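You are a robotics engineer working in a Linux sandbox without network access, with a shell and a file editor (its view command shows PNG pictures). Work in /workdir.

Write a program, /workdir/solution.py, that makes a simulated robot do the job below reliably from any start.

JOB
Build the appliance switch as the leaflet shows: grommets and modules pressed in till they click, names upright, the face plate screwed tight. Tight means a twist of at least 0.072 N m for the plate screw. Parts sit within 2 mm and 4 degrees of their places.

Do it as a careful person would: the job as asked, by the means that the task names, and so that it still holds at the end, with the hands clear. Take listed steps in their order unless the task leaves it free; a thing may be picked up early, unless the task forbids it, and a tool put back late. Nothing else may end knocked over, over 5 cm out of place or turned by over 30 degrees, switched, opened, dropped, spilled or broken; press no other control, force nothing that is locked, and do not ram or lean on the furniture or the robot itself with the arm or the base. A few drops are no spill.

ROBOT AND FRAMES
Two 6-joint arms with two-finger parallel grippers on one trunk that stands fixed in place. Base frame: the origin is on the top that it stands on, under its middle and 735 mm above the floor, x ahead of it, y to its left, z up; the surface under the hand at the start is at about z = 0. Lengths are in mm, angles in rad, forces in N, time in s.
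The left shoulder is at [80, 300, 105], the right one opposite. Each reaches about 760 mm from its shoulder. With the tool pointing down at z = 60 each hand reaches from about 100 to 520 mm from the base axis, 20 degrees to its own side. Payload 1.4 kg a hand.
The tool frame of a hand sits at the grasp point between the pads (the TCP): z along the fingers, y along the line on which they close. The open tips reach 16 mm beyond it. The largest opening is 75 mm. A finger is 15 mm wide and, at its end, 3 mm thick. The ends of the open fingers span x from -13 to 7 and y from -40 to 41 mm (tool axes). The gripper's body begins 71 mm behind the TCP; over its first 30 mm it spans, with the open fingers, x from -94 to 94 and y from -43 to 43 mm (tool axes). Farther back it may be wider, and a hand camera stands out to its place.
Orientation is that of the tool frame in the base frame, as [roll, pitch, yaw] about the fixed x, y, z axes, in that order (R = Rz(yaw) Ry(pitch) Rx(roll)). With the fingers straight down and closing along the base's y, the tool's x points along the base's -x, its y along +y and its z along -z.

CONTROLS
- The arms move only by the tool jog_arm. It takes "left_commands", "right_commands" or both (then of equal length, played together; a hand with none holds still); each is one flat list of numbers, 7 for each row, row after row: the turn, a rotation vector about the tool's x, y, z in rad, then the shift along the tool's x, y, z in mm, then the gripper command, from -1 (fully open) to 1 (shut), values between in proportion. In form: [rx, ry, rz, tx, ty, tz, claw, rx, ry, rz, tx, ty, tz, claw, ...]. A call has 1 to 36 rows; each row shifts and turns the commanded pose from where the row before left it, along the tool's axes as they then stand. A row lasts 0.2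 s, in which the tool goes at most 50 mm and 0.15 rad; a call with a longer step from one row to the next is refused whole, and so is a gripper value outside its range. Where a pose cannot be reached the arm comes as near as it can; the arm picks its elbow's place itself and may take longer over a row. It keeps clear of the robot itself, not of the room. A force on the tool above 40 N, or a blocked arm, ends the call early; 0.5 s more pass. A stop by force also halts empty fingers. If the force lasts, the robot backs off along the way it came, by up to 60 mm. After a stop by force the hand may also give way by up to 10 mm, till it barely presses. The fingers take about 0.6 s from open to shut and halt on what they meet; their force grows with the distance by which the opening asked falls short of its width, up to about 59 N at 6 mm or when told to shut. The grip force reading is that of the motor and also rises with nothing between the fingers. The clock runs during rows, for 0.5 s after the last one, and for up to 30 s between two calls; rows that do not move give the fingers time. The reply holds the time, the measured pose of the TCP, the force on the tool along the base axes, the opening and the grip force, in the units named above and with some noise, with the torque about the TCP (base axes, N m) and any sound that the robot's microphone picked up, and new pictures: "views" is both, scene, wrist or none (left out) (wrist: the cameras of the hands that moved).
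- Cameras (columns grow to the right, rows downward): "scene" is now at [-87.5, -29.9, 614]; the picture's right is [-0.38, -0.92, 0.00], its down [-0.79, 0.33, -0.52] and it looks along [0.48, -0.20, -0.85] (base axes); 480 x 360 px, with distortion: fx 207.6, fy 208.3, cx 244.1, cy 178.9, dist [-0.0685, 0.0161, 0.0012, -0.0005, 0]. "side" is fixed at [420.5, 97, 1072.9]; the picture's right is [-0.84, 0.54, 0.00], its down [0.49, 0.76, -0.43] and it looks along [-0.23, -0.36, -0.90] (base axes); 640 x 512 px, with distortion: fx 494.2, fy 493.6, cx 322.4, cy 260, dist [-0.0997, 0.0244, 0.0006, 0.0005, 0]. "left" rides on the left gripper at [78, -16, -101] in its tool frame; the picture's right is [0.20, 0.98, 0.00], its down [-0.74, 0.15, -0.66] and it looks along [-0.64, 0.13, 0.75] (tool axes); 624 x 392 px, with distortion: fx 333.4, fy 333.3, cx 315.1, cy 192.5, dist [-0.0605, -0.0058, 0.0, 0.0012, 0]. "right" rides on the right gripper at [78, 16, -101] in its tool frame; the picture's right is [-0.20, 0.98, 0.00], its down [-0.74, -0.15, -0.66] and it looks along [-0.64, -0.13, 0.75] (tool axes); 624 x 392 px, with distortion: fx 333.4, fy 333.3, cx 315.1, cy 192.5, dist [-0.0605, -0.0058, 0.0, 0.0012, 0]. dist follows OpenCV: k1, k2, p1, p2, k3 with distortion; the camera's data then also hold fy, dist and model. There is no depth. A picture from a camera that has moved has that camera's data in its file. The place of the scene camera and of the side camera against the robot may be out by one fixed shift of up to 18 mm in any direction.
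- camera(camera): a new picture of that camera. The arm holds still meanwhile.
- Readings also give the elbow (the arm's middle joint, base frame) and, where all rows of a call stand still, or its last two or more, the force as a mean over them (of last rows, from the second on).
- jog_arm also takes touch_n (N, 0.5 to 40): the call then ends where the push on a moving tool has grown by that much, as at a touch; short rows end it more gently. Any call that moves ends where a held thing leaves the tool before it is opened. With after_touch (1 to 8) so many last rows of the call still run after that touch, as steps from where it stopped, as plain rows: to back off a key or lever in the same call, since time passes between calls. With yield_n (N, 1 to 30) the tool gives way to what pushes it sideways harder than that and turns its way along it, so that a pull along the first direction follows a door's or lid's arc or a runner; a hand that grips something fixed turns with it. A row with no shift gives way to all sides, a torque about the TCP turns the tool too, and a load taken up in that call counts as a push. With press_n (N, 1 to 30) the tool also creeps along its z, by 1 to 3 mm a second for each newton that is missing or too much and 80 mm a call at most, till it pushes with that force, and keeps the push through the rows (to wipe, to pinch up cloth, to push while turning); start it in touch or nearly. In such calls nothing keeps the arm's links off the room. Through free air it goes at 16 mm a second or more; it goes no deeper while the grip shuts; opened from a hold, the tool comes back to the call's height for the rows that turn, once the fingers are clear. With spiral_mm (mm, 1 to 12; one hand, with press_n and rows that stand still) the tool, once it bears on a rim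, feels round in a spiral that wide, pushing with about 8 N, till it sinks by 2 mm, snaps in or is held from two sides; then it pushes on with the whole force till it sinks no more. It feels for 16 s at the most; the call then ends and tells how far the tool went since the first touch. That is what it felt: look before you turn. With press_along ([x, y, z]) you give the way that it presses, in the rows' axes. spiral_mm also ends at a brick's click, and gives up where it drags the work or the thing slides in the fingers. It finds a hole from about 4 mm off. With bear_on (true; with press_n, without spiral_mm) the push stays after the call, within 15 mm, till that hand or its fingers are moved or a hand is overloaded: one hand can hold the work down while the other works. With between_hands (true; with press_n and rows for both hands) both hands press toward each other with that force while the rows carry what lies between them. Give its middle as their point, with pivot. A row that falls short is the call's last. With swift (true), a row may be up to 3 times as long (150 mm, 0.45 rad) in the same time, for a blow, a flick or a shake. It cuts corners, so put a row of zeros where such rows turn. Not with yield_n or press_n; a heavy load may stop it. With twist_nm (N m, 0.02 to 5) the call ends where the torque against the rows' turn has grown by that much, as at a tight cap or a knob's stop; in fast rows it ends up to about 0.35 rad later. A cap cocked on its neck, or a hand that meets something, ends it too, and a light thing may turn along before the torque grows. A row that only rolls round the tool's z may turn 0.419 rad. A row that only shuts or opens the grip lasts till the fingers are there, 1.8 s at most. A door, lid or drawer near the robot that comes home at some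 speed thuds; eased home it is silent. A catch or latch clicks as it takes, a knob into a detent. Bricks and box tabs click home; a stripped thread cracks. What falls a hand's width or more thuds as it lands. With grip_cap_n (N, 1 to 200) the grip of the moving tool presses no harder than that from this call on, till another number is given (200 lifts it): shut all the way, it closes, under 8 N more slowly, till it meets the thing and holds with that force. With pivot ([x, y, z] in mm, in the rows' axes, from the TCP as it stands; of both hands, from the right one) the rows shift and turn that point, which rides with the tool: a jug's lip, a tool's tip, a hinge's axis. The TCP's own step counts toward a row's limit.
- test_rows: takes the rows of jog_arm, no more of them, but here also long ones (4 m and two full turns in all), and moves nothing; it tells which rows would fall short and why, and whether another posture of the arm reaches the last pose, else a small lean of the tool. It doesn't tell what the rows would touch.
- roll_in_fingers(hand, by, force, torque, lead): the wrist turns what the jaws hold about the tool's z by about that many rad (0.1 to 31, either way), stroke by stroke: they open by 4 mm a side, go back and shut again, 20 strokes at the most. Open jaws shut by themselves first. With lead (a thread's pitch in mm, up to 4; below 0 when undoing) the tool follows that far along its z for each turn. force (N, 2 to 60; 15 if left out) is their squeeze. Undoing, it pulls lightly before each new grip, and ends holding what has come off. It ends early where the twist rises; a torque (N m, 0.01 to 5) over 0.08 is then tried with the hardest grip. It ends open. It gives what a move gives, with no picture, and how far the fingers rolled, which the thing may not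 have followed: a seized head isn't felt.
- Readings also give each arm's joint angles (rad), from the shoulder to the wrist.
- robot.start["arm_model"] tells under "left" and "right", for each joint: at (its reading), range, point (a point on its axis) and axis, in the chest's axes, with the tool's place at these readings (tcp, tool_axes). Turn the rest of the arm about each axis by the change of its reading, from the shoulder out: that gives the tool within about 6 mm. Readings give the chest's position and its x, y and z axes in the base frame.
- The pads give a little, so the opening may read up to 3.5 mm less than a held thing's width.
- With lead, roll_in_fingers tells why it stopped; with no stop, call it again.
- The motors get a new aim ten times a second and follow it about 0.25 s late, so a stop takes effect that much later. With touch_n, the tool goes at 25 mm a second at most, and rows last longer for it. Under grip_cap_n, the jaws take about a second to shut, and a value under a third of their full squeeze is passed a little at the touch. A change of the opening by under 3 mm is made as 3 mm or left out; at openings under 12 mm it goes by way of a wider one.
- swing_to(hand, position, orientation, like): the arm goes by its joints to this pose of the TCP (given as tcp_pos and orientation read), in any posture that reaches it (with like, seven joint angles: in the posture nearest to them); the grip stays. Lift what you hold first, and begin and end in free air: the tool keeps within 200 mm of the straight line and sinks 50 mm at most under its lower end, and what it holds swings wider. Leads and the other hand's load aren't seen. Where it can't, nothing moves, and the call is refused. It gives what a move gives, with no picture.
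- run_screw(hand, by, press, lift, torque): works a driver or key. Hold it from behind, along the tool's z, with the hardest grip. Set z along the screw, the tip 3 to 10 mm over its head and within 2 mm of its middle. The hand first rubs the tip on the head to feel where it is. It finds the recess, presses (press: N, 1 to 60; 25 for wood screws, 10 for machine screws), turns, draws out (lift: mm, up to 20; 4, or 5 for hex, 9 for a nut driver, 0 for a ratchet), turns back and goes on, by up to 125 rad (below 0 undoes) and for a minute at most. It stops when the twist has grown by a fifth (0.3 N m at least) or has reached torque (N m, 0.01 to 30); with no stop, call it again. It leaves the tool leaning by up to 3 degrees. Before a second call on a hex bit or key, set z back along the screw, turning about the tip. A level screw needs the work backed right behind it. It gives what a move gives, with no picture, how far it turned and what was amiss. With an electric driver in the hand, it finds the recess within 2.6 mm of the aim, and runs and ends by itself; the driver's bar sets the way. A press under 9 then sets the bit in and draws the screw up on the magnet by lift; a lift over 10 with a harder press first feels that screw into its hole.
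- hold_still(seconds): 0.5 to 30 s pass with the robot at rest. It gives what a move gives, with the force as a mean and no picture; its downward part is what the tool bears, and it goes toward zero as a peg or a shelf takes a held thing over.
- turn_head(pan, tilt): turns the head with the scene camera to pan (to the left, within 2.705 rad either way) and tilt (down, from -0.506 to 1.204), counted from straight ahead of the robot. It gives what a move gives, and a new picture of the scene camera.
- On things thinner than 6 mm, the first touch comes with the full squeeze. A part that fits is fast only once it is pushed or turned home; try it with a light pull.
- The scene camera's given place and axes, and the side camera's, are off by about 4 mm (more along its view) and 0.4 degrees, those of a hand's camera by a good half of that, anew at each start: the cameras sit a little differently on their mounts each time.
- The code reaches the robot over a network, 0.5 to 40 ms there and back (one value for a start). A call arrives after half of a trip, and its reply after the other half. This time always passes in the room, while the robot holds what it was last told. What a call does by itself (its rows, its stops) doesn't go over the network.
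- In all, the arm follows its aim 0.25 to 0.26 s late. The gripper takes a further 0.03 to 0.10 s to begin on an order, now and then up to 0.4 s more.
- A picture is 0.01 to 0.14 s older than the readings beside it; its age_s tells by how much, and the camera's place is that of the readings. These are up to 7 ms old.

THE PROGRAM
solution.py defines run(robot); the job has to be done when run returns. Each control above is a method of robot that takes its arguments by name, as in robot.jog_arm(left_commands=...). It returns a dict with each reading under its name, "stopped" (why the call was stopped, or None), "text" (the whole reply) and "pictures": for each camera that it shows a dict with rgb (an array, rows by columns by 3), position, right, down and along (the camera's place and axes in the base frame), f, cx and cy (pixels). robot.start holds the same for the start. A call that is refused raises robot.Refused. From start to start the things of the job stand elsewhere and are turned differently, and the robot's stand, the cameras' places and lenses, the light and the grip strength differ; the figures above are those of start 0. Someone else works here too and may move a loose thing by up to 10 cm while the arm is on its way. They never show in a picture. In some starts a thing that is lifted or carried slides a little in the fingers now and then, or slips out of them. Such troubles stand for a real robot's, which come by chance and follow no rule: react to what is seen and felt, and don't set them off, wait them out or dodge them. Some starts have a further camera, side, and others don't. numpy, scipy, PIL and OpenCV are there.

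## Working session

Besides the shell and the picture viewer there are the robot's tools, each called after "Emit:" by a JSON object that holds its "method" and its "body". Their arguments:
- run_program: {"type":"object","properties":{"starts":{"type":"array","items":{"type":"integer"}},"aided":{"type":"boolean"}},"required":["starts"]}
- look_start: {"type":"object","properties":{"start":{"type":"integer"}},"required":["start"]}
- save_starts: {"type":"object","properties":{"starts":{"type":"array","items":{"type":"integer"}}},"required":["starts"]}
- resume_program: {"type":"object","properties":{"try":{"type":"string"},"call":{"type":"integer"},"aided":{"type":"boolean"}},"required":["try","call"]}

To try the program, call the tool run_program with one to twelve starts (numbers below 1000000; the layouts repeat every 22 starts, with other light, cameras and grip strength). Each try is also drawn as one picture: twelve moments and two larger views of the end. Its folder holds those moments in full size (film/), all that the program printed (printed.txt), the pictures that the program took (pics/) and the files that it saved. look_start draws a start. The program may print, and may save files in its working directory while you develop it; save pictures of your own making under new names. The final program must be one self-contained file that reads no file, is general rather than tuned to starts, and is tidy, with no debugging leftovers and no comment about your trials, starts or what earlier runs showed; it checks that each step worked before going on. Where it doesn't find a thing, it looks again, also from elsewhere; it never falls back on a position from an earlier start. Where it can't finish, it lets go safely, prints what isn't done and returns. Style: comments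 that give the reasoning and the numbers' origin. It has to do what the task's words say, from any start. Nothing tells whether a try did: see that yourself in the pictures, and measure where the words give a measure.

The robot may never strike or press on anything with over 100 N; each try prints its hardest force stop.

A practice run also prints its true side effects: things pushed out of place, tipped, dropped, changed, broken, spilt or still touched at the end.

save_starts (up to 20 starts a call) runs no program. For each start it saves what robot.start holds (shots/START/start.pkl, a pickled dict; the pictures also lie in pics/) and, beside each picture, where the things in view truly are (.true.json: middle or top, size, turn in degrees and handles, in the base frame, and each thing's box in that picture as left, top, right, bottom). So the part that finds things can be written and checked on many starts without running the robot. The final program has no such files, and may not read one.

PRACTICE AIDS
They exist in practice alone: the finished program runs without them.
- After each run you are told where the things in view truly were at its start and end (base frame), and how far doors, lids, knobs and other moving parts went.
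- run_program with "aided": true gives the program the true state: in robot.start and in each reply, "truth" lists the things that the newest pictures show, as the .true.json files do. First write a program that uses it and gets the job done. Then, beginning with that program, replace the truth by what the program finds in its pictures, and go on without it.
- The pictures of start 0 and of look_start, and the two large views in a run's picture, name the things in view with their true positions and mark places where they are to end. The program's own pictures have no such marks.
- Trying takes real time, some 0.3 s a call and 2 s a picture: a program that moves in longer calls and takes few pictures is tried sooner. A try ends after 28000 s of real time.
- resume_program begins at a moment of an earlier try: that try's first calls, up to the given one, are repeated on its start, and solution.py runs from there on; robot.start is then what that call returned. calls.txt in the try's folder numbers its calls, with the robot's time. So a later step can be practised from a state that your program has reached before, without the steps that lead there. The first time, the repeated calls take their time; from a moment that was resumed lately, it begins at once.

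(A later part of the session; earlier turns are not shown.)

```bash
cd /workdir && cat src/e_eye.py src/f_table.py
```

```text
# ---------------------------------------------------------------------------------------------
# The hand camera, and the calibration of camera and joints against the box
# ---------------------------------------------------------------------------------------------

# The camera's place on the tool, and its right, down and forward axes, from the robot's data.
MOUNT = pose((78, 16, -101), Rotation.from_matrix(np.transpose(
    [(-0.20, 0.98, 0.00), (-0.74, -0.15, -0.66), (-0.64, -0.13, 0.75)])).as_matrix())
CLEAR = 0.86        # the share of edge points that must fit to calibrate by; right fits have about 0.95


class Eye:
    """Takes pictures and knows where they truly were taken from.

    The hand's true pose differs from the reading mainly by a fixed offset in each joint. These
    offsets, the camera's seat and the box's place are solved together from pictures of the
    fingers (which give the seat) and of the box (which stands level on the table).
    """

    def __init__(self, arm):
        self.arm, self.mount, self.box = arm, MOUNT, None
        self.sightings = []         # (joint readings or None, fitted pose in the camera, weights)

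    def picture(self):
        reply = self.arm.robot.camera(camera=self.arm.side)
        self.arm.heard += str(reply.get("heard", ""))
        return reply["pictures"][self.arm.side]

    def look(self):
        view = View(self.picture(), self.arm.tool @ self.mount)
        view.q = self.arm.q
        for hull in hand_hulls(self.arm.opening):
            view.cover(apply(self.arm.tool, hull))
        return view

    def note(self, view, fit, q, floor):
        """Keeps a fit for the calibration; floor is what no fit can beat (play in the joints)."""
        covariance = np.linalg.inv(fit.known + 1e-6 * np.eye(6))
        seen = inverse(view.camera) @ fit.pose
        lever = np.array([to_step(inverse(seen) @ from_step(step) @ seen) for step in np.diag(floor)])
        weights = np.linalg.cholesky(np.linalg.inv(covariance + lever.T @ lever)).T
        self.sightings.append((q, seen, weights))

    def calibrate(self):
        arm = self.arm
        self.note_fingers()
        arm.ask(0)                                  # shut fingers hide least
        self.seek_box()
        # From three sides and at several heights and leans, so that every joint takes new angles.
        # The places that show most of the box come first, while the least is known.
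        for place in 2 * ((-100, -60, 200, 0.2, 0.2), (-140, 30, 145, -0.3), (-40, -40, 140, -1.5),
                          (40, 0, 125, -1.6), (0, 40, 140, 1.5), (-70, 60, 125, 1.2), (0, -20, 110, -1.57)):
            arm.travel(self.box @ hand_at(*place))
            self.sight_box(self.look())
            if sum(q is not None for q, _, _ in self.sightings) == 8:
                return
        raise Failed("the box does not show well enough to calibrate by")

    def sight_box(self, view):
        """Fits the box, whose many parallel edges are easily confused: it tries out how the hand
        may be turned against its reading until nearly every edge fits."""
        turns = itertools.product((0, -0.04, 0.04), (0, -0.04, 0.04), (0, -0.04, 0.04, -0.08, 0.08))
        wrist, fits = self.arm.tool @ pose((-44, 0, -168)), []
        for turned in sorted(turns, key=np.linalg.norm):
            guess = wrist @ pose(rotation=turn(turned)) @ inverse(wrist) @ self.box
            fits.append(Fit(view, BOX, guess, [8] * 3 + [0.05] * 3, (12, 8, 6, 4, 3, 2)))
            if fits[-1].match > 0.95:
                break
        fit = max(fits, key=lambda fit: fit.match)
        if fit.match < CLEAR:
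            fit = find_box(view, self.box)
        if fit:
            if apart(fit.pose, self.box) > 35:      # it has been moved: the earlier pictures are void
                self.box, self.sightings = None, [seen for seen in self.sightings if seen[0] is None]
            self.note_box(view, fit)

    def seek_box(self):
        """Looks for the box from one place after another, first straight ahead of the arm."""
        for bearing, reach in itertools.product((0, -0.4, 0.4, -0.8, 0.8), (270, 190)):
            self.arm.travel(hand_at(*(self.arm.axis + reach * heading(bearing)), 150, bearing), 130)
            view = self.look()
            fit = find_box(view, flat(*(self.arm.axis + (reach + 10) * heading(bearing))))
            if fit:
                return self.note_box(view, fit)
        raise Failed("the box is not to be found")

    def find_box_again(self, shape):
        """For a box that has been moved, with all that is in it by now."""
        for place in ((-110, 0, 150, 0), (-40, -60, 150, -1.4), (-40, 60, 150, 1.4)):
            self.arm.travel(self.arm.drawn_in(self.box @ hand_at(*place), self.arm.ring), 130)
            view = self.look()
            fit = max((Fit(view, shape, T, [5] * 3 + [0.02] * 3, (10, 8, 6, 4, 3, 2)) for T in
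                       [self.box] + box_places(view, shape, self.box)), key=lambda fit: fit.match)
            if fit.match > 0.68 and fit.shown > 0.3:
                self.box = flat(*fit.pose[:2, 3], 0, yaw_of(fit.pose))
                return
        raise Failed("the box is not to be found")

    def note_fingers(self):
        """Takes the camera's seat from the open fingers, before another background if need be."""
        arm = self.arm
        for bearing in (-0.9, -0.5, 0.3, None):
            view, edges = View(self.picture(), self.mount), finger_edges(arm.opening, self.mount[:3, 3])
            fit = max((Fit(view, edges, pose(shift), [3] * 3 + [0.005] * 3)
                       for shift in itertools.product((-4, 0, 4), repeat=3)), key=lambda fit: fit.match)
            if fit.match > CLEAR:
                self.note(view, Fit(view, edges, fit.pose, [3] * 3 + [0.005] * 3), None, [0.1] * 3 + [1e-3] * 3)
                return self.solve()
            if bearing is not None:
                arm.travel(hand_at(*(arm.axis + 220 * heading(bearing)), 150, bearing), 130)
        raise Failed("the fingers do not show well enough to calibrate by")

    def note_box(self, view, fit):
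        self.box = fit.pose if self.box is None else self.box
        self.note(view, fit, view.q, [0.4] * 3 + [2.5e-3] * 3)
        self.solve()

    def solve(self):
        box = np.eye(4) if self.box is None else self.box
        # Joints are out by up to some degrees, the wrist's most; the camera's seat by 3 mm and a
        # third of a degree. An offset of the first joint does no harm, as it turns all alike.
        spread = np.array([0.002, 0.02, 0.02, 0.04, 0.03, 0.05] + [3] * 3 + [0.006] * 3)

        def misses(x):
            mount, out = MOUNT @ from_step(x[6:12]), [x[:12] / spread]
            for q, seen, weights in self.sightings:
                thing = np.eye(4) if q is None else (
                    inverse(self.arm.chain.forward(q + x[:6])[0]) @ flat(x[12], x[13], 0, x[14]))
                out.append(weights @ to_step(inverse(seen) @ inverse(mount) @ thing))
            return np.concatenate(out)

        x = np.r_[self.arm.offsets, to_step(inverse(MOUNT) @ self.mount), box[:2, 3], yaw_of(box)]
        x = optimize.least_squares(misses, x, x_scale=np.r_[spread, 5, 5, 0.02],
                                   loss="soft_l1", f_scale=2.0, max_nfev=15).x
        self.arm.offsets, self.mount = x[:6], MOUNT @ from_step(x[6:12])
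        if self.box is not None:
            self.box = flat(x[12], x[13], 0, x[14])


def box_places(view, shape, box):
    """Where a box may be that has been pushed by up to 10 cm and turned a little."""
    return [T for _, T in search(view, shape, box, 110, np.arange(-0.6, 0.61, 0.04), 3, 3, 0)]


def find_box(view, around):
    """Finds the empty box with a camera that may still be tilted by some degrees from its reading."""
    camera, fits = view.camera, []
    for pitch, roll in itertools.product(np.radians([-4, 0, 4]), repeat=2):
        view.camera = pose(camera[:3, 3], turn([roll, pitch, 0]) @ camera[:3, :3])
        for _, T in search(view, BOX, around, 130, np.radians(np.arange(-45, 45, 3)), cell=4, least=0):
            # The box is nearly square; its top is the side with the red stripe.
            T = max((T @ flat(yaw=k * np.pi / 2) for k in range(4)), key=lambda T: redness(view, T))
            fit = Fit(view, BOX, T, [20] * 3 + [0.1] * 3, (14, 10, 8, 6, 4, 3, 2))
            fit.pose = camera @ inverse(view.camera) @ fit.pose
            fits.append(fit)
    view.camera = camera
    fits = [fit for fit in fits if fit.match > CLEAR and fit.shown > 0.4 and redness(view, fit.pose) > 0.5]
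    return max(fits, key=lambda fit: fit.match, default=None)


def redness(view, box):
    """The share of the stripe's places in view that are red."""
    points = np.array([(94, y, 20) for y in range(-96, 97, 4)], float)
    points = points[~BOX.hides(points, apply(inverse(box), view.camera[:3, 3]))]
    colours = view.colours(apply(box, points)) if len(points) else np.zeros((0, 3))
    red = colours[:, 0] - colours[:, 1] > 2 * abs(colours[:, 1] - colours[:, 2]) + 0.06
    return red.sum() / max(len(colours), 4)


# ---------------------------------------------------------------------------------------------
# What lies where
# ---------------------------------------------------------------------------------------------

ROUND = 12          # the turns of a round thing: it is gripped from one of so many sides
SURE = 0.74         # true fits have over 0.78 of their points on edges, false ones up to 0.72
LEAFLET = 155       # how far behind the box's middle the leaflet stands, at the least
OTHER_JOB = 400     # how far to its left the things of another job begin


class Kind:
    """A kind of loose thing.

    turns tells in how many ways about z it looks alike, lies at which heights it may lie. A part
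    is gripped across its x, where it is width wide, with the fingertips tips over its underside.
    It counts as in its hole once it shows inside below the rim: about half as deep as it goes freely.
    """

    module = np.eye(4)

    def __init__(self, name, shape, size, turns, lies=(0.0,), width=None, tips=None, inside=2.2, clicks=False):
        self.name, self.shape, self.size, self.turns, self.lies = name, shape, np.array(size), turns, lies
        self.width, self.tips, self.inside, self.clicks = width, tips, inside, clicks
        # Places and turns are searched in steps that move the outline by about a cell.
        radius = np.hypot(*self.size[:2]) / 2
        self.cell = 1.5 if radius < 20 else 2.0 if radius < 50 else 3.0
        self.yaws = np.arange(0, 2 * np.pi / turns, 2.2 * self.cell / radius) if turns < ROUND else [0.0]

    def fit(self, view, T, height=1.5, front=None):
        """Fits the shape, taking it to lie about as it does at T, within so much in height."""
        tilt = 0.01 if tilt_of(T) < 0.04 else 0.04
        return Fit(view, self.shape, T, [4, 4, height, tilt, tilt, 0.15 if self.turns < ROUND else 0.01],
                   (6, 4, 3, 2), front)


class Tipped(Kind):
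    """A module that has fallen over; a quarter turn back about x brings it nearer to standing.
    foot and angles (about x, y and z, one on top of the other) give the module's own frame."""

    def __init__(self, foot, angles, size, width, tips):
        self.module = pose(foot, Rotation.from_euler("XYZ", angles).as_matrix())
        super().__init__("fallen module", Shape((case_shape(), self.module)), size, 1, (), width, tips)


GROMMETS = Kind("grommet", GROMMET, (26, 26, 16), ROUND, width=26, tips=9.0, clicks=True)
YOKES = Kind("yoke", YOKE, (48, 131, THICK), 2, (RAILS, 0.0), width=48, tips=-3.5)
MODULES = Kind("module", MODULE, (38.1, 24.6, 33.5), 1, width=38.1, tips=22.0, clicks=True)
PLATES = Kind("face plate", PLATE, (146, 146, THICK), 2, (RAILS, 0.0), width=24.4, tips=3.5, inside=1.3)
SCREWS = Kind("screw", SCREW, (9, 9, 20), ROUND, width=9, tips=13.5, inside=1.5)
BLOCKS = Kind("screw block", BLOCK, (30, 70, 20), 2)
STANDS = Kind("driver's stand", STAND, (70, 105, 70), 2)
SMALL, FLAT, WOODEN = (GROMMETS, MODULES), (YOKES, PLATES), (BLOCKS, STANDS)
# On its side, on its end and on its face. It lies askew, as the body is slimmer than the bezel and
# the rocker slopes.
TIPPED = (Tipped((0, 22.8, 10.8), (1.49, 0, 0), (38.1, 46, 25), 38.1, 6),
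          Tipped((0, 22.8, 17.0), (1.46, 0, np.pi / 2), (24.6, 46, 39), 24.6, 14),
          Tipped((-1.4, 0, 32.0), (np.pi, 0.17, 0), (44, 24.6, 35), 34.2, 19))

# The rockers' colours as shares of the bezel's white, in the leaflet's order.
COLOURS = {"oven": (0.74, 0.24, 0.22), "hob": (0.91, 0.5, 0.23), "hood": (0.58, 0.58, 0.59),
           "tap": (0.93, 0.78, 0.22), "fridge": (0.26, 0.37, 0.64), "freezer": (0.2, 0.2, 0.2),
           "dishes": (0.31, 0.54, 0.34), "wine": (0.42, 0.31, 0.54)}
FOREIGN = 0.25      # a colour that is more unlike them all is no rocker's

# Where the hand goes to look (x, y, z, yaw and lean in the box's frame). The first places show the
# driver's stand, the next all that is laid out to the right twice, clear of the fingers, and the
# next the rack to the left.
STAND_VIEWS = ((-73, -192, 140, 0.45), (-138, -249, 140, -0.9, 0.2), (-99, -125, 140, 0.15, 0.2))
RIGHT_VIEWS = ((0, -160, 110, -1.5), (-20, -200, 140, -1.5), (-60, -240, 110, -0.3), (-80, -260, 110, -1.2),
               (-100, -260, 140, -1.8), (-220, -200, 110, 0), (-80, -100, 110, -1.8))
LEFT_VIEWS = ((-165, 170, 130, 1.57), (-80, 170, 130, 1.57), (-20, 160, 130, 1.3))
OTHER_VIEWS = ((0, -70, 130, -0.6), (-130, -130, 130, -0.9), (-200, -280, 130, -1.6), (-140, -20, 130, -1.7),
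               (-140, 20, 130, 1.7), (0, 70, 130, 0.6), (-120, 250, 130, 1.0), (-220, 200, 130, 1.6))


def rocker_colour(view, T):
    """The rocker's colour as a share of the bezel's white, or None where they don't show.

    Gloss only ever lightens a colour, so the darker of the rocker's two faces is taken. The
    colour bleeds into the narrow bezel, so the whitest places on that are taken.
    """
    high = BEZEL[1]
    faces = [view.colours(apply(T, [(x + dx, y, high + z) for dx in (-1.5, 1.5) for y in (-5, 0, 5)]))
             for x, z in ((-9, 1.5), (1, 3))]
    bezel = view.colours(apply(T, [(x, y, high) for x in (-16.5, 17) for y in range(-9, 10, 3)]))
    if min(map(len, [*faces, bezel])) < 4:
        return None
    white = bezel[np.argsort(bezel.min(1))[-3:]].mean(0)
    return min((np.median(face, 0) for face in faces), key=np.sum) / np.maximum(white, 0.02)


def upright(view, T):
    """How much whiter a module is where T has its name than at the other end (-1 to 1)."""
    name, rocker = (view.colours(apply(T, [(side * x, y, BEZEL[1] + 0.75) for x in (9.5, 11, 12.5)
                                           for y in range(-7, 8, 2)])) for side in (1, -1))
    if min(len(name), len(rocker)) < 12:
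        return 0.0
    name, rocker = np.percentile(name.min(1), 80), np.percentile(rocker.min(1), 80)     # between the letters
    return (name - rocker) / max(name, rocker, 0.05)


def white_on_black(view, T):
    """How much lighter a module at T is on its bezel than on its body, side for side (-1 to 1)."""
    around = np.array([point for side, share in itertools.product((-1, 1), (-0.6, -0.2, 0.2, 0.6))
                       for point in ((side, share, 1), (share, side, 1))])
    eye, rings = apply(inverse(T), view.camera[:3, 3]), (around * [19.2, 12.4, 23], around * [17.2, 11, 7])
    shown = ~MODULE.hides(rings[0], eye) & ~MODULE.hides(rings[1], eye)
    white, black = (view.sample(view.project(apply(T, ring))).min(1) for ring in rings)
    return np.median(((white - black) / (np.maximum(white, black) + 0.02))[shown]) if shown.any() else 0.0


def unlike(colour, name):
    """How far a colour is from that of this module, with some gloss or shade on it."""
    true = np.array(COLOURS[name])
    gloss, shade = np.meshgrid(np.arange(-0.15, 0.7, 0.05), np.arange(0.55, 1.16, 0.05))
    seen = (true + gloss[..., None] * (1 - true)) * shade[..., None]
    return (np.linalg.norm(seen - colour, axis=2) + 0.2 * abs(gloss) + 0.2 * abs(shade - 1)).min()


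class Thing:
    def __init__(self, kind, T, sure=False):
        self.kind, self.pose = kind, T
        self.distance, self.match, self.colours = np.inf, 0.0, []
        # Toward a module's name, summed over all sightings, since glare can spoil a single one.
        self.pointing = 3 * T[:3, 0] if sure else np.zeros(3)

    def block(self):
        return self.pose @ pose((0, 0, self.kind.size[2] / 2)), self.kind.size / 2

    def note(self, view, fit):
        """Takes in a sighting; the nearest one gives the pose."""
        distance = np.linalg.norm(view.camera[:3, 3] - fit.pose[:3, 3])
        if distance < self.distance + 30:
            level = tilt_of(self.pose) < 0.04
            self.pose = flat(*fit.pose[:3, 3], yaw_of(fit.pose)) if level else fit.pose
            self.distance = distance
        self.match = max(self.match, fit.match)
        if self.kind is MODULES:
            colour = rocker_colour(view, fit.pose)
            self.colours += [] if colour is None else [colour]
            self.pointing = self.pointing + fit.pose[:3, 0] * (upright(view, fit.pose) + 0.02)
            if self.pointing @ self.pose[:3, 0] < 0:
                self.pose = self.pose @ flat(yaw=np.pi)

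    def unlike(self, name):
        """Over all sightings; one that is far off, as at a shadow's edge, does not decide."""
        return np.mean([min(unlike(colour, name), 0.3) for colour in self.colours] or [np.inf])


class Table:
    """The box with what is in it, and the loose things as the hand camera last saw them."""

    def __init__(self, eye):
        self.eye, self.arm, self.things = eye, eye.arm, []
        self.layout = None                          # where the box stood at first
        self.built = BOX                            # in the box's frame
        self.names = list(COLOURS)                  # of the modules that are not in yet

    def all(self, kind):
        return [thing for thing in self.things if thing.kind is kind]

    def forget(self, thing):
        self.things = [other for other in self.things if other is not thing]

    def work(self):
        """The box and what is in it, in the base frame."""
        return Shape((self.built, self.eye.box))

    def scan(self, view, kinds):
        """Enters the things of these kinds that show in the near part of a view."""
        ahead = apply(view.camera, (0, -30, 250))
        for kind in kinds:
            radius, count = 250 if kind in WOODEN else 190, 10 if kind in SMALL else 3
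            for height in kind.lies:
                for _, T in search(view, kind.shape, flat(*ahead[:2], height), radius, kind.yaws, kind.cell, count):
                    self.enter(view, kind, T)

    def may_lie(self, kind, T):
        """False in the box, in the leaflet's pictures, at the other job and out of reach."""
        x, y, _ = apply(inverse(self.layout), T[:3, 3])
        return (abs(apply(inverse(self.eye.box), T[:3, 3])[:2]).max() > 95 and y < OTHER_JOB
                and x < LEAFLET + (40 if y < -280 else 0) and self.arm.reach(T) < (600 if kind is STANDS else 540))

    def enter(self, view, kind, T):
        """Enters a thing if it does lie at about T."""
        fit = kind.fit(view, T)
        if kind is MODULES and fit.match > 0.5:
            # The outline is the same either way round, all but the rocker's.
            fit = max(fit, kind.fit(view, fit.pose @ flat(yaw=np.pi)),
                      key=lambda fit: fit.match + upright(view, fit.pose))
        # Plain blocks have few edges, which floor boards and furniture can mimic.
        if fit.match < SURE + 0.08 * (kind in WOODEN) or fit.shown < 0.6 or not self.may_lie(kind, fit.pose):
            return
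        new = Thing(kind, T)
        new.note(view, fit)
        if kind is MODULES and min(map(new.unlike, COLOURS)) > FOREIGN:
            return
        for thing in self.things:
            distance = apart(thing.pose, fit.pose)
            if thing.kind is kind and distance < 12:
                return thing.note(view, fit)
            if distance < (kind.size[:2].min() + thing.kind.size[:2].min()) / 2 - 4:
                # Two things cannot be in one place: the better fit stays.
                if thing.match > fit.match + 0.03:
                    return
                self.forget(thing)
        self.things.append(new)

    def confirm(self, thing, view, radius):
        """Takes a thing's pose afresh from a close view. If it is gone, it is forgotten."""
        kind = thing.kind
        guesses = [thing.pose] + [T for _, T in search(view, kind.shape, thing.pose, radius, [0.0], kind.cell)]
        # Far from the box the calibrated height may be out by a centimetre.
        fit = max((kind.fit(view, T, 4, self.work()) for T in guesses), key=lambda fit: fit.match)
        if fit.match < SURE - 0.06 or fit.shown < 0.25:
            self.forget(thing)
            self.scan(view, [kind])
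            raise Failed(f"the {kind.name} is not where it was seen")
        thing.distance = np.inf
        thing.note(view, fit)
        if thing.pose[:3, 0] @ fit.pose[:3, 0] < 0:
            raise Failed("from close by, the module lies the other way round")

    def look_from(self, T):
        """Looks from a pose, or from nearer the arm's axis if the driver is or may be in the way."""
        arm = self.arm
        if not self.all(STANDS) or clearance(arm.outline(T, 0), self.obstacles()) < 15:
            T = arm.drawn_in(T, arm.ring)
        arm.ask(0)                                  # shut fingers hide least
        arm.travel(T)
        return self.eye.look()

    def scan_from(self, place, kinds):
        self.scan(self.look_from(self.layout @ hand_at(*place)), kinds)
        if self.all(STANDS):
            # The wrist's motor reaches 145 mm beyond the TCP, the driver 30 mm from its middle.
            self.arm.ring = min(340, *(self.arm.reach(stand.pose) - 175 for stand in self.all(STANDS)))

    def survey(self):
        self.layout = self.eye.box
        for place in STAND_VIEWS:
            if not self.all(STANDS):
                self.scan_from(place, WOODEN)
        for place in RIGHT_VIEWS:
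            self.scan_from(place, SMALL + WOODEN)
        for place in LEFT_VIEWS:
            self.scan_from(place, FLAT)

    def choose(self, kind, name):
        """The thing to take, or None. Names are given out to all modules at once, by colour."""
        things = self.all(kind)
        if kind is MODULES and things:
            costs = np.array([[thing.unlike(other) for thing in things] for other in self.names])
            for row, column in zip(*optimize.linear_sum_assignment(np.minimum(costs, FOREIGN))):
                if self.names[row] == name and costs[row, column] < FOREIGN:
                    return things[column]
            return None
        best = max((thing.match for thing in things), default=0)
        return min((thing for thing in things if thing.match > best - 0.12), default=None,
                   key=lambda thing: apart(thing.pose, self.eye.box))

    def find(self, kind, name=None):
        """Gives a thing, looking for it from one place after another if it is not known."""
        usual = LEFT_VIEWS if kind in FLAT else RIGHT_VIEWS
        others = [place for place in OTHER_VIEWS + RIGHT_VIEWS + LEFT_VIEWS if place not in usual]
        for place in (*usual, *others):
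            # Grey is told from glossy black, or yellow from orange, only once both have been seen.
            doubtful = name and len(self.all(kind)) < len(self.names) and place in usual
            if self.choose(kind, name) and not doubtful:
                break
            self.scan_from(place, [kind])
        thing = self.choose(kind, name)
        if thing is None:
            raise Failed(f"no {kind.name} is to be found")
        return thing

    def views_along(self, last, home):
        """Looks where a part has left the fingers on its way from home, from three sides. The hand
        stops late and a part slides off the box, so it then does the same some way back."""
        back = moved(last, *gap(home, last)[:2] * 70 / max(apart(home, last), 70))
        for T, aside in itertools.product((last, back), (0, -0.8, 0.8)):
            yaw = np.arctan2(*(T[:2, 3] - self.arm.axis)[::-1]) + aside
            yield self.look_from(hand_at(*(T[:2, 3] - 30 * heading(yaw)), 160, yaw)), T

    def find_fallen(self, kind, last, home):
        """Gives a flat part that has left the fingers, or None."""
        for view, T in self.views_along(last, home):
            fit = fit_leaning(view, kind.shape, T, self.work())
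            if fit and fit.match > 0.8:
                return Thing(kind, fit.pose)

    def find_tipped(self, last, home):
        """Gives a module that has left the fingers, unless it stands on the table like the others."""
        work = self.work()
        for view, T in self.views_along(last, home):
            self.scan(view, [MODULES])
            if len(self.all(MODULES)) >= len(self.names):
                return None
            taken, found = work.blocks + self.obstacles(), []
            for kind, height in itertools.product((MODULES, *TIPPED), (0, FLOOR - 1, LEDGE + THICK)):
                for _, guess in search(view, kind.shape, flat(*T[:2, 3], height), 110, kind.yaws, kind.cell, 6):
                    fit = kind.fit(view, guess, 2, work)
                    if (fit.match > SURE and fit.shown > 0.6 and white_on_black(view, fit.pose @ kind.module) > 0.4
                            and clearance(apply(fit.pose, [(0, 0, kind.size[2] / 2)]), taken) > 7):
                        found.append((fit.match, Thing(kind, fit.pose)))
            if found:
                return max(found, key=lambda pair: pair[0])[1]

    def obstacles(self, but=None):
        """Blocks that the hand has to keep off, besides the box."""
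        blocks = [thing.block() for thing in self.things if thing is not but]
        blocks += [(stand.pose @ pose((0, 0, 150)), np.array([23, 23, 80])) for stand in self.all(STANDS)]
        # The leaflet stands behind box and screw block, and leans back by 25 degrees or more.
        foot = max([LEAFLET - 8] + [apply(inverse(self.layout), block.pose[:3, 3])[0] + 25
                                    for block in self.all(BLOCKS)])
        leaflet = self.layout @ pose((foot, 0, 0), turn([0, np.radians(25), 0])) @ pose((50, -20, 170))
        return blocks + [(leaflet, np.array([50, 240, 170])), (pose((0, 0, -50)), np.array([2e3, 2e3, 50]))]


def fit_leaning(view, shape, near, work):
    """Fits a flat part that may lean on anything, by trying all heights and tilts up to 50 degrees."""
    guesses = []
    for *tilt, height in itertools.product(*[np.arange(-5, 6) * 0.16] * 2, range(4, 85, 10)):
        around = pose((*near[:2, 3], height), turn([*tilt, 0])) @ flat(yaw=yaw_of(near))
        if tilt_of(around) < 0.87 and apply(around, shape.points)[:, 2].min() > -10:
            guesses += search(view, shape, around, 80, np.arange(-0.6, 0.61, 0.08), 4)
    # The box's edges mimic a frame's, but mostly of one that would lie inside it.
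    guesses = [T for _, T in sorted(guesses, key=lambda guess: -guess[0])
               if work.hides(apply(T, shape.points), view.camera[:3, 3]).mean() < 0.3]
    fits = [Fit(view, shape, T, [6, 6, 8, 0.1, 0.1, 0.1], (10, 8, 6, 4, 3, 2), work) for T in guesses[:80]]
    return max((fit for fit in fits if fit.shown > 0.4), key=lambda fit: fit.match, default=None)


def clearance(points, blocks):
    """The least distance of the points from the blocks; below 0 where they are inside."""
    least = np.inf
    for B, half in blocks:
        beyond = abs(apply(inverse(B), points)) - half
        least = min(least, (np.linalg.norm(np.maximum(beyond, 0), axis=1) + np.minimum(beyond.max(1), 0)).min())
    return least
```

```bash
cd /workdir && sed -n 1,400p src/g_build.py
```

```text
# ---------------------------------------------------------------------------------------------
# The job
# ---------------------------------------------------------------------------------------------

SCREW_SLOTS = (20, -20)     # y of the screws in their block
SCREW_FOOT = 11             # the height of their feet there
SCREW_PROUD = 4.85          # how far a head stands over the plate before it is turned
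PITCH = 0.8                 # of an M5 thread
TWIST = 0.08                # N m: the 0.072 asked for, and a margin
STROKE_OPENING = 16         # any wider, and the 3 mm tips may catch on the plate's edges, 12 mm from a screw


class Step:
    """A part and its seat in the box's frame; entry is the height at which it starts to go in.

    Parts are held with the camera looking along their -y, so for a part that is alike either way
    round the seat's yaw says from which side the hand comes.
    """

    def __init__(self, title, kind, seat, entry, name=None):
        self.title, self.kind, self.seat, self.entry, self.name = title, kind, seat, entry, name
        # How deep below the entry it may catch: a screw has to find the plate's hole and the post's.
        self.rims = (0, THICK) if kind is SCREWS else (0,)
        self.home = None            # where the part can be set down: mostly where it was taken from
        self.last = None            # where it left the fingers
        self.astray = None          # the part, if it has been seen to lie amiss since
        self.misses = 0             # how often it has stood on a rim
        self.shift = np.zeros(2)    # by how much its aim is changed for that
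        self.error = np.zeros(3)    # by how much pictures misplace it in this grip
        self.presses = 0
        self.turned = 0.0           # rad by which a screw has been turned in

    def stood(self, off, ray):
        """For a part that stands on a rim and shows so far off the hole's middle. A picture leaves
        a part's distance open, so what is amiss in height is amiss along the line of sight.
        Besides, the next tries go round in a widening spiral."""
        count = self.misses % 12
        spiral = 0.45 * np.sqrt(count) * heading(2.4 * count)               # the golden angle leaves no gaps
        if self.kind is PLATES:
            self.shift, self.error = spiral, np.clip(self.error[2] + off[2], 0, 1.8) * ray
        elif self.kind is SCREWS:   # where its foot has come down tells most; half of that is made good
            self.shift = np.clip(self.shift + spiral + 0.5 * (off[2] * ray - off)[:2], -3, 3)
        else:                       # a chamfer may have let it in a little, so this is less sure
            self.shift = spiral + 0.7 * np.clip(off[2], -2, 2) * ray[:2]

    def caught(self, off):
        """For a tilted plate. The window's edge at its high end lies on a module, so the plate
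        belongs farther that way, by about its play."""
        self.shift = np.clip(self.shift + 0.7 * np.array([-off[4], off[3]]) / np.linalg.norm(off[3:5]), -2, 2)


def leaflet_steps():
    """The leaflet's steps, up to the screws standing in their holes."""
    # The fingers slope outward on the side away from the camera: that side faces the box's middle.
    steps = [Step(f"{side} grommet", GROMMETS, flat(*hole, FLOOR - FLANGE[0], yaw), FLOOR)
             for side, hole, yaw in zip(("left", "right"), HOLES, (0, np.pi))]
    steps += [Step(f"{side} yoke", YOKES, flat(x, 0, LEDGE, np.pi), RIM - 1)
              for side, x in zip(("top", "bottom"), ROWS)]
    # A row is filled toward the camera, so that no neighbour hides the next window.
    top = LEDGE + THICK
    for x, names in zip(ROWS, np.reshape(list(COLOURS), (2, 4)).tolist()):
        steps += [Step(f"{name} module", MODULES, flat(x, y, top - BEZEL[0]), top, name)
                  for y, name in zip(WINDOWS[::-1], names[::-1])]
    # A seated plate measures a third of a millimetre off the box's middle.
    steps += [Step("face plate", PLATES, flat(-0.35, -0.25, RIM, np.pi), top - BEZEL[0] + BEZEL[1])]
    return steps + [Step(f"{side} screw", SCREWS, flat(0, y, RIM - 3, np.pi / 2 - 0.2), RIM + THICK)
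                    for side, y in zip(("left", "right"), POSTS)]


class Builder:
    def __init__(self, robot):
        self.arm = Arm(robot, "right")
        self.eye = Eye(self.arm)
        self.table = Table(self.eye)
        self.steps = leaflet_steps()
        self.step = None            # the one in hand
        self.held = None            # its part's pose in the tool's frame
        self.doubts = 0             # failures and inspections since it was gripped
        self.slots = list(SCREW_SLOTS)

    def prepare(self):
        self.arm.anchor()
        self.eye.calibrate()
        self.table.survey()

    def persist(self, step, advance, tries=12):
        """Calls advance until it says that the step is done, and gets clear after each failure."""
        self.step, failures = step, 0
        for _ in range(5 * tries):
            try:
                if advance():
                    return
            except (Failed, self.arm.robot.Refused) as trouble:
                print(f"{step.title}: {trouble}")
                failures += 1
                self.get_clear()
                if failures == tries:
                    break
                self.doubts += 1
        raise Failed(f"{step.title}: given up")

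    def fit_part(self, step):
        def advance():
            """Does what is next, going by what the fingers hold and the camera sees."""
            if self.holds() and step.kind in TIPPED:
                self.turn_over()
            elif self.holds() and self.doubts >= 5 and step.kind is not SCREWS:
                self.put_back()                     # the next grip may be a better one
            elif self.holds():
                if self.doubts % 2:                 # after a failure, unless that was of an inspection
                    self.inspect()
                self.insert()
            elif step.last is not None and self.sits():
                return True
            elif step.kind is SCREWS:
                self.pick_screw()
            else:
                self.pick()

        self.arm.heard = ""
        self.persist(step, advance)
        if step.kind is not SCREWS:
            self.table.built = Shape((self.table.built, np.eye(4)), (step.kind.shape, step.seat))
        if step.name:
            self.table.names.remove(step.name)

    def grips(self):
        """Whether the opening suits the part. The pads give, so it reads up to 3.5 mm too narrow."""
        return self.arm.claw == 1 and -3.6 < self.arm.opening - self.step.kind.width < 1.5

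    def holds(self):
        return self.held is not None and self.grips()

    def part(self):
        return self.arm.tool @ self.held

    def rise(self, height=105):
        arm = self.arm
        if arm.tool[2, 3] < height - 5:
            arm.move(arm.leaned(moved(arm.tool, z=12)), pace=10, learn=False)
            arm.move(arm.leaned(at_height(arm.tool, max(height, arm.tool[2, 3]))), learn=False)
        arm.anchor()

    def get_clear(self):
        """After a failure. A part may also slip out on the way up, so that is tried again."""
        arm = self.arm
        for attempt in range(4):
            if self.held is not None and not self.grips():
                self.step.last, self.held = self.part(), None
            try:
                if attempt > 1:                     # by the shoulder alone, which is always in range
                    arm.sink(-30)
                return self.rise()
            except (Failed, arm.robot.Refused) as trouble:
                print(f"On the way up: {trouble}")
        raise Failed("the hand does not come clear")

    def let_go(self, room):
        self.step.last, self.held = self.part(), None
        self.arm.grip(self.step.kind.width + 2 * room)
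        self.rise(110)

    def put_back(self):
        """Sets the held part down, to be taken anew or to leave the hand free."""
        arm, step = self.arm, self.step
        down = arm.leaned(step.home @ inverse(self.held))
        arm.travel(moved(down, z=25))
        arm.move(moved(down, z=3), pace=10)
        arm.sink(arm.tool[2, 3] - down[2, 3] + 1.5)
        self.let_go(5)
        step.last = None

    def turn_over(self):
        """Sets a fallen module down on a free spot, turned so far that it drops onto its next side,
        which takes 1 rad. If this grip does not allow that, the spot has room for one that does."""
        arm, step, options = self.arm, self.step, []
        *things, top = self.table.work().blocks + self.table.obstacles()
        for bearing, reach, yaw, angle in itertools.product(
                np.arange(-1.35, -0.4, 0.15), (180, 220, 260), np.arange(8) * np.pi / 4, (1.35, 1.15, 0)):
            T = flat(*(arm.axis + reach * heading(bearing)), 0, bearing + yaw) @ pose(rotation=turn([-angle, 0, 0]))
            T = moved(T, z=-apply(T @ step.kind.module, MODULE.points)[:, 2].min())
            tool = T @ inverse(self.held)
            if arm.joints_for(tool, margin=0.06) is not None:
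                room = clearance(apply(T, step.kind.shape.points), things)
                least = min(clearance(arm.outline(tool, 48), things + [top]), room - 10, 7)
                # Tips swing farther outward than inward, so the next grip does best with y outward.
                options.append((least + 2 * angle + 0.01 * room - 0.1 * np.sin(yaw), T))
        if not options:
            raise Failed("there is no spot to set the module down on")
        spot = step.home = max(options, key=lambda option: option[0])[1]
        self.put_back()
        step.last = step.home = flat(*spot[:2, 3], 0, yaw_of(spot))

    # ----- taking parts -----

    def grasps(self, thing):
        """All ways to take a thing, the plainest first: (cost, its pose, the tool's in that, opening).

        The thing's frame is turned so that the camera looks along its y.
        """
        arm, kind = self.arm, thing.kind
        bearing = np.arctan2(*(thing.pose[:2, 3] - arm.axis)[::-1])
        # Only on the rack can the fingertips reach below a part.
        tips = kind.tips if abs(thing.pose[2, 3] - RAILS) < 9 else max(kind.tips, 2.5)
        sides = (-1, 1) if kind in (MODULES, *TIPPED) else (-1,)
        leans = (-0.6, -0.5) * (kind in TIPPED) + (-0.4, -0.25, -0.1, 0, 0.1, 0.2, 0.3, 0.4, 0.5, 0.6)
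        # A lean across the pads tips the part as they shut, which a screw in its hole won't do.
        cants = (0,) if kind is SCREWS else (0, -0.08, 0.08, -0.16, 0.16)
        # Close to the arm's foot the hand stays to one side, and one finger draws the part over.
        asides = (0, -7, 7, -13, 13) if kind in SMALL and arm.reach(thing.pose) < 170 else (0,)
        options = []
        for k, side, lean, cant, aside, room in itertools.product(
                range(kind.turns), sides, leans, cants, asides, (7, 4.5)):
            T = thing.pose @ flat(yaw=2 * np.pi * k / kind.turns)
            # A leaning tip's corner, 6.5 mm from its middle, has to stay off the plate as a screw
            # goes in. But the pads must cover the head, which begins 2.5 mm higher.
            higher = min(0.3 + 6.5 * np.sin(abs(lean)), 2.5) if kind is SCREWS else 0
            hold = hand_at(aside, 0, tips + higher, side * np.pi / 2, lean) @ pose(rotation=turn([cant, 0, 0]))
            # What is to be turned over is best taken leaning the other way.
            cost = 4 * (0.6 - side * lean) if kind in TIPPED else 4 * abs(lean - 0.2 * (kind is SCREWS)) + 3 * (side > 0)
            cost += (abs(wrap(yaw_of(T) + side * np.pi / 2 - bearing)) + 0.4 * (7 - room)
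                     + 15 * abs(cant) + 0.2 * abs(aside))
            options.append((cost, T, hold @ pose((0, 0, -TIPS)), min(75, kind.width + 2 * (room + abs(aside)))))
        return sorted(options, key=lambda option: option[0])

    def plan_grasp(self, thing):
        """The plainest grasp that is in reach and clear of everything else: (hold, opening)."""
        arm, blocks = self.arm, self.table.work().blocks + self.table.obstacles(but=thing)
        best, plan = -np.inf, None
        for cost, T, hold, opening in self.grasps(thing):
            if -cost < best:
                break
            if arm.joints_for(T @ hold, margin=0.035) is None:
                continue
            try:
                way = arm.way_out(T @ hold, 105)
                way += [pose((a[:3, 3] + b[:3, 3]) / 2, b[:3, :3]) for a, b in zip(way, way[1:])]
                # A move ends up to 3 mm off, so each millimetre less than that weighs heavily.
                merit = min(clearance(np.vstack([arm.outline(tool, opening) for tool in way]), blocks) - 3.5, 0) - cost
                if merit > best and arm.keeps_off_itself(T @ hold):
                    best, plan = merit, (T, hold, opening)
            except Failed:
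                continue
        if plan is None:
            raise Failed(f"the {thing.kind.name} is out of reach")
        thing.pose = plan[0]
        self.arm.ask(plan[2])
        return plan[1]

    def shut_on(self, T):
        """Grips the part at T, and works out how it lies then: flat pads square it and centre it."""
        arm, kind, before = self.arm, self.step.kind, self.arm.opening
        arm.grip(0)
        if not self.grips():
            opening = arm.opening
            arm.grip(before)
            raise Failed(f"the fingers shut to {opening} mm, which is no {kind.name}")
        held = inverse(arm.tool) @ T
        pinch = apply(held, (0, 0, kind.tips + 4)) * [1, 0, 1]
        held[:3, :3] = turn(np.cross(held[:3, 0], [0, np.sign(held[1, 0]), 0])) @ held[:3, :3]
        self.held = pose(pinch, held[:3, :3]) @ pose((0, 0, -kind.tips - 4))
        self.doubts, self.step.error = 0, np.zeros(3)
        if self.step.home is None:
            self.step.home = self.part()

    def pick(self):
        """Comes down in stages and looks again at each, since the part may be moved meanwhile."""
        arm, table, step = self.arm, self.table, self.step
        if step.last is not None and not step.astray:
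            if step.kind in FLAT:
                step.astray = table.find_fallen(step.kind, step.last, step.home)
            elif step.name:
                step.astray = table.find_tipped(step.last, step.home)
        thing = step.astray or table.find(MODULES if step.name else step.kind, step.name)
        kind = step.kind = thing.kind
        hold = self.plan_grasp(thing)
        arm.travel(moved(thing.pose @ hold, z=45))
        view = self.eye.look()
        table.confirm(thing, view, 30 if kind in FLAT else 15)
        if kind in SMALL:
            table.scan(view, SMALL)
        hold = self.plan_grasp(thing)
        over = arm.leaned(moved(thing.pose @ hold, z=kind.size[2] - kind.tips + 8))
        if np.linalg.norm(gap(over, arm.tool)[3:]) > 0.5:
            arm.travel(over)
        else:
            arm.move(over)
        table.confirm(thing, self.eye.look(), 6)
        if step.name and not step.astray and table.choose(kind, step.name) is not thing:
            raise Failed("from close by, the module has another colour")
        grasp = arm.leaned(thing.pose @ hold)
        arm.move(arm.leaned(at_height(grasp, (grasp[2, 3] + over[2, 3]) / 2)), moved(grasp, z=1), pace=15)
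        # A grip that is too deep would stand on the yoke before the module has clicked.
        for _ in range(3):
            arm.level((thing.pose @ hold)[2, 3])
            table.confirm(thing, self.eye.look(), 3)
            if abs(gap(thing.pose @ hold, arm.tool)[2]) < 1.2:
                break
        self.shut_on(thing.pose)
        table.forget(thing)
        step.last = step.astray = None
        if not self.nearly_home():
            tilt = tilt_of(thing.pose)
            arm.move(arm.leaned(moved(arm.tool, z=30 + 70 * tilt)), pace=20, learn=False)
            if tilt > 0.04:                         # its low edge would catch on the way
                arm.move(arm.leaned(flat(*self.part()[:3, 3], yaw_of(self.part())) @ inverse(self.held)), pace=20)
            arm.anchor()
            self.find_held(self.eye.look())

    def pick_screw(self):
        """Takes the next screw by its head. The block's edges show where it stands."""
        arm, table = self.arm, self.table
        block = table.find(BLOCKS)
        block.pose = flat(*block.pose[:3, 3], wrap(yaw_of(block.pose) - yaw_of(table.layout), np.pi)
                          + yaw_of(table.layout))
        screw = Thing(SCREWS, block.pose @ pose((0, self.slots[0], SCREW_FOOT)))
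        hold = self.plan_grasp(screw)
        slot = inverse(block.pose) @ screw.pose
        arm.travel(moved(screw.pose @ hold, z=40))
        table.confirm(block, self.eye.look(), 15)
        arm.move(arm.leaned(moved(block.pose @ slot @ hold, z=12)))
        # The finger that comes first tips the screw, and the pads keep it so: the hand is centred.
        for round_ in range(3):
            table.confirm(block, self.eye.look(), 6)
            before = arm.aim
            arm.settle(block.pose @ slot @ hold, (0, 0, TIPS), 0.5, 9, round_ == 0)
            if arm.aim is before:
                break
        arm.level((block.pose @ slot @ hold)[2, 3], 0.6)
        table.confirm(block, self.eye.look(), 3)
        self.slots.reverse()                        # they take turns, as a screw may also stay behind
        self.shut_on(block.pose @ slot)
        # Should it have to be set down, the table where the modules lay is safer than the block.
        self.step.last, self.step.home = None, flat(*(arm.axis + 240 * heading(-1.2)), 0, np.pi / 2 - 1.2)
        arm.move(arm.leaned(moved(arm.tool, z=12)), pace=6, learn=False)
        arm.move(arm.leaned(moved(arm.tool, z=28)), pace=15, learn=False)
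        arm.anchor()
        self.inspect()

    def fit_held(self, view, slide, spread):
        """Fits the part in the fingers. Gives the match and the part's pose in the tool's frame."""
        kind = self.step.kind
        if not self.holds():
            raise Failed(f"the {kind.name} has left the fingers")
        pinch = pose((0, 0, kind.tips + 4))         # it can only swing about the pads
        fit = Fit(view, Shape((kind.shape, inverse(pinch))), self.part() @ pinch @ from_step(np.array(slide, float)),
                  spread, front=self.table.work())
        return fit.match, inverse(self.arm.tool) @ fit.pose @ inverse(pinch)

    def find_held(self, view):
        """Finds the part in the fingers, where it may have slid or swung. This takes a plain
        background: over the box there are too many edges to mistake for its own."""
        crooked, spread = (0,), [0.5, 1, 1.5, 0.03, 0.015, 0.015]
        if self.step.kind is SCREWS:
            # The pads leave a part no play across them, but a screw's head is too low to be squared.
            crooked, spread = (0, -0.1, 0.1), [0.3, 0.6, 0.6, 0.1, 0.1, 0.01]
            view.show_brass()
        match, held = 0, None
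        for slides in ([(0, 0, 0, 0, b, 0) for b in crooked],
                       itertools.product([0], (0, -3, 3), (0, -3, -6), (0, -0.15, 0.15, -0.3, 0.3), crooked, [0])):
            best = max((self.fit_held(view, slide, spread) for slide in slides), key=lambda fit: fit[0])
            if best[0] > match + 0.08:
                match, held = best
            if match > 0.78:
                break
        if match < 0.66:
            raise Failed(f"the {self.step.kind.name} does not show in the fingers as it was taken")
        self.held = held

    def inspect(self):
        """Looks at the held part afresh, over the place that it came from, each time a little
        differently. A screw does not show against wood: it goes where the modules lay."""
        arm, change = self.arm, self.doubts % 3
        if self.step.kind is SCREWS:
            bearing = 0.15 * change - 1.2
            arm.travel(hand_at(*(arm.axis + 240 * heading(bearing)), 105, bearing))
        else:
            arm.travel(moved(self.step.home @ inverse(self.held), z=45 + 5 * change))
        self.find_held(self.eye.look())
        self.doubts += self.doubts % 2

    # ----- putting them in -----

    def see_box(self, view, part):
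        """The box's pose as this view has it. Close up that beats the calibration by a millimetre."""
        eye, built, front = self.eye, self.table.built, Shape((self.step.kind.shape, part))

        def fits(guesses, spread, reaches):
            return [Fit(view, built, T, [spread] * 3 + [spread / 250] * 3, reaches, front) for T in guesses]

        found = fits([eye.box], 1.5, (6, 4, 3, 2))
        if found[0].match < 0.78:
            # Neighbouring edges may have been mixed up, or the box pushed, by the hand or by someone.
            found += fits([moved(eye.box, x, y) for x in (-2, 0, 2) for y in (-2, 0, 2)], 1.5, (4, 3, 2, 2))
            found += fits([eye.box] + box_places(view, built, eye.box), 3, (10, 8, 6, 4, 3, 2))
        # Another place has to fit clearly better, and a far one much better: the rows repeat themselves.
        fit = max(found, key=lambda fit: fit.match + 0.05 * (fit is found[0]) - 0.1 * (apart(fit.pose, eye.box) > 10))
        if fit.match < 0.55 or apart(fit.pose, eye.box) > 10:
```

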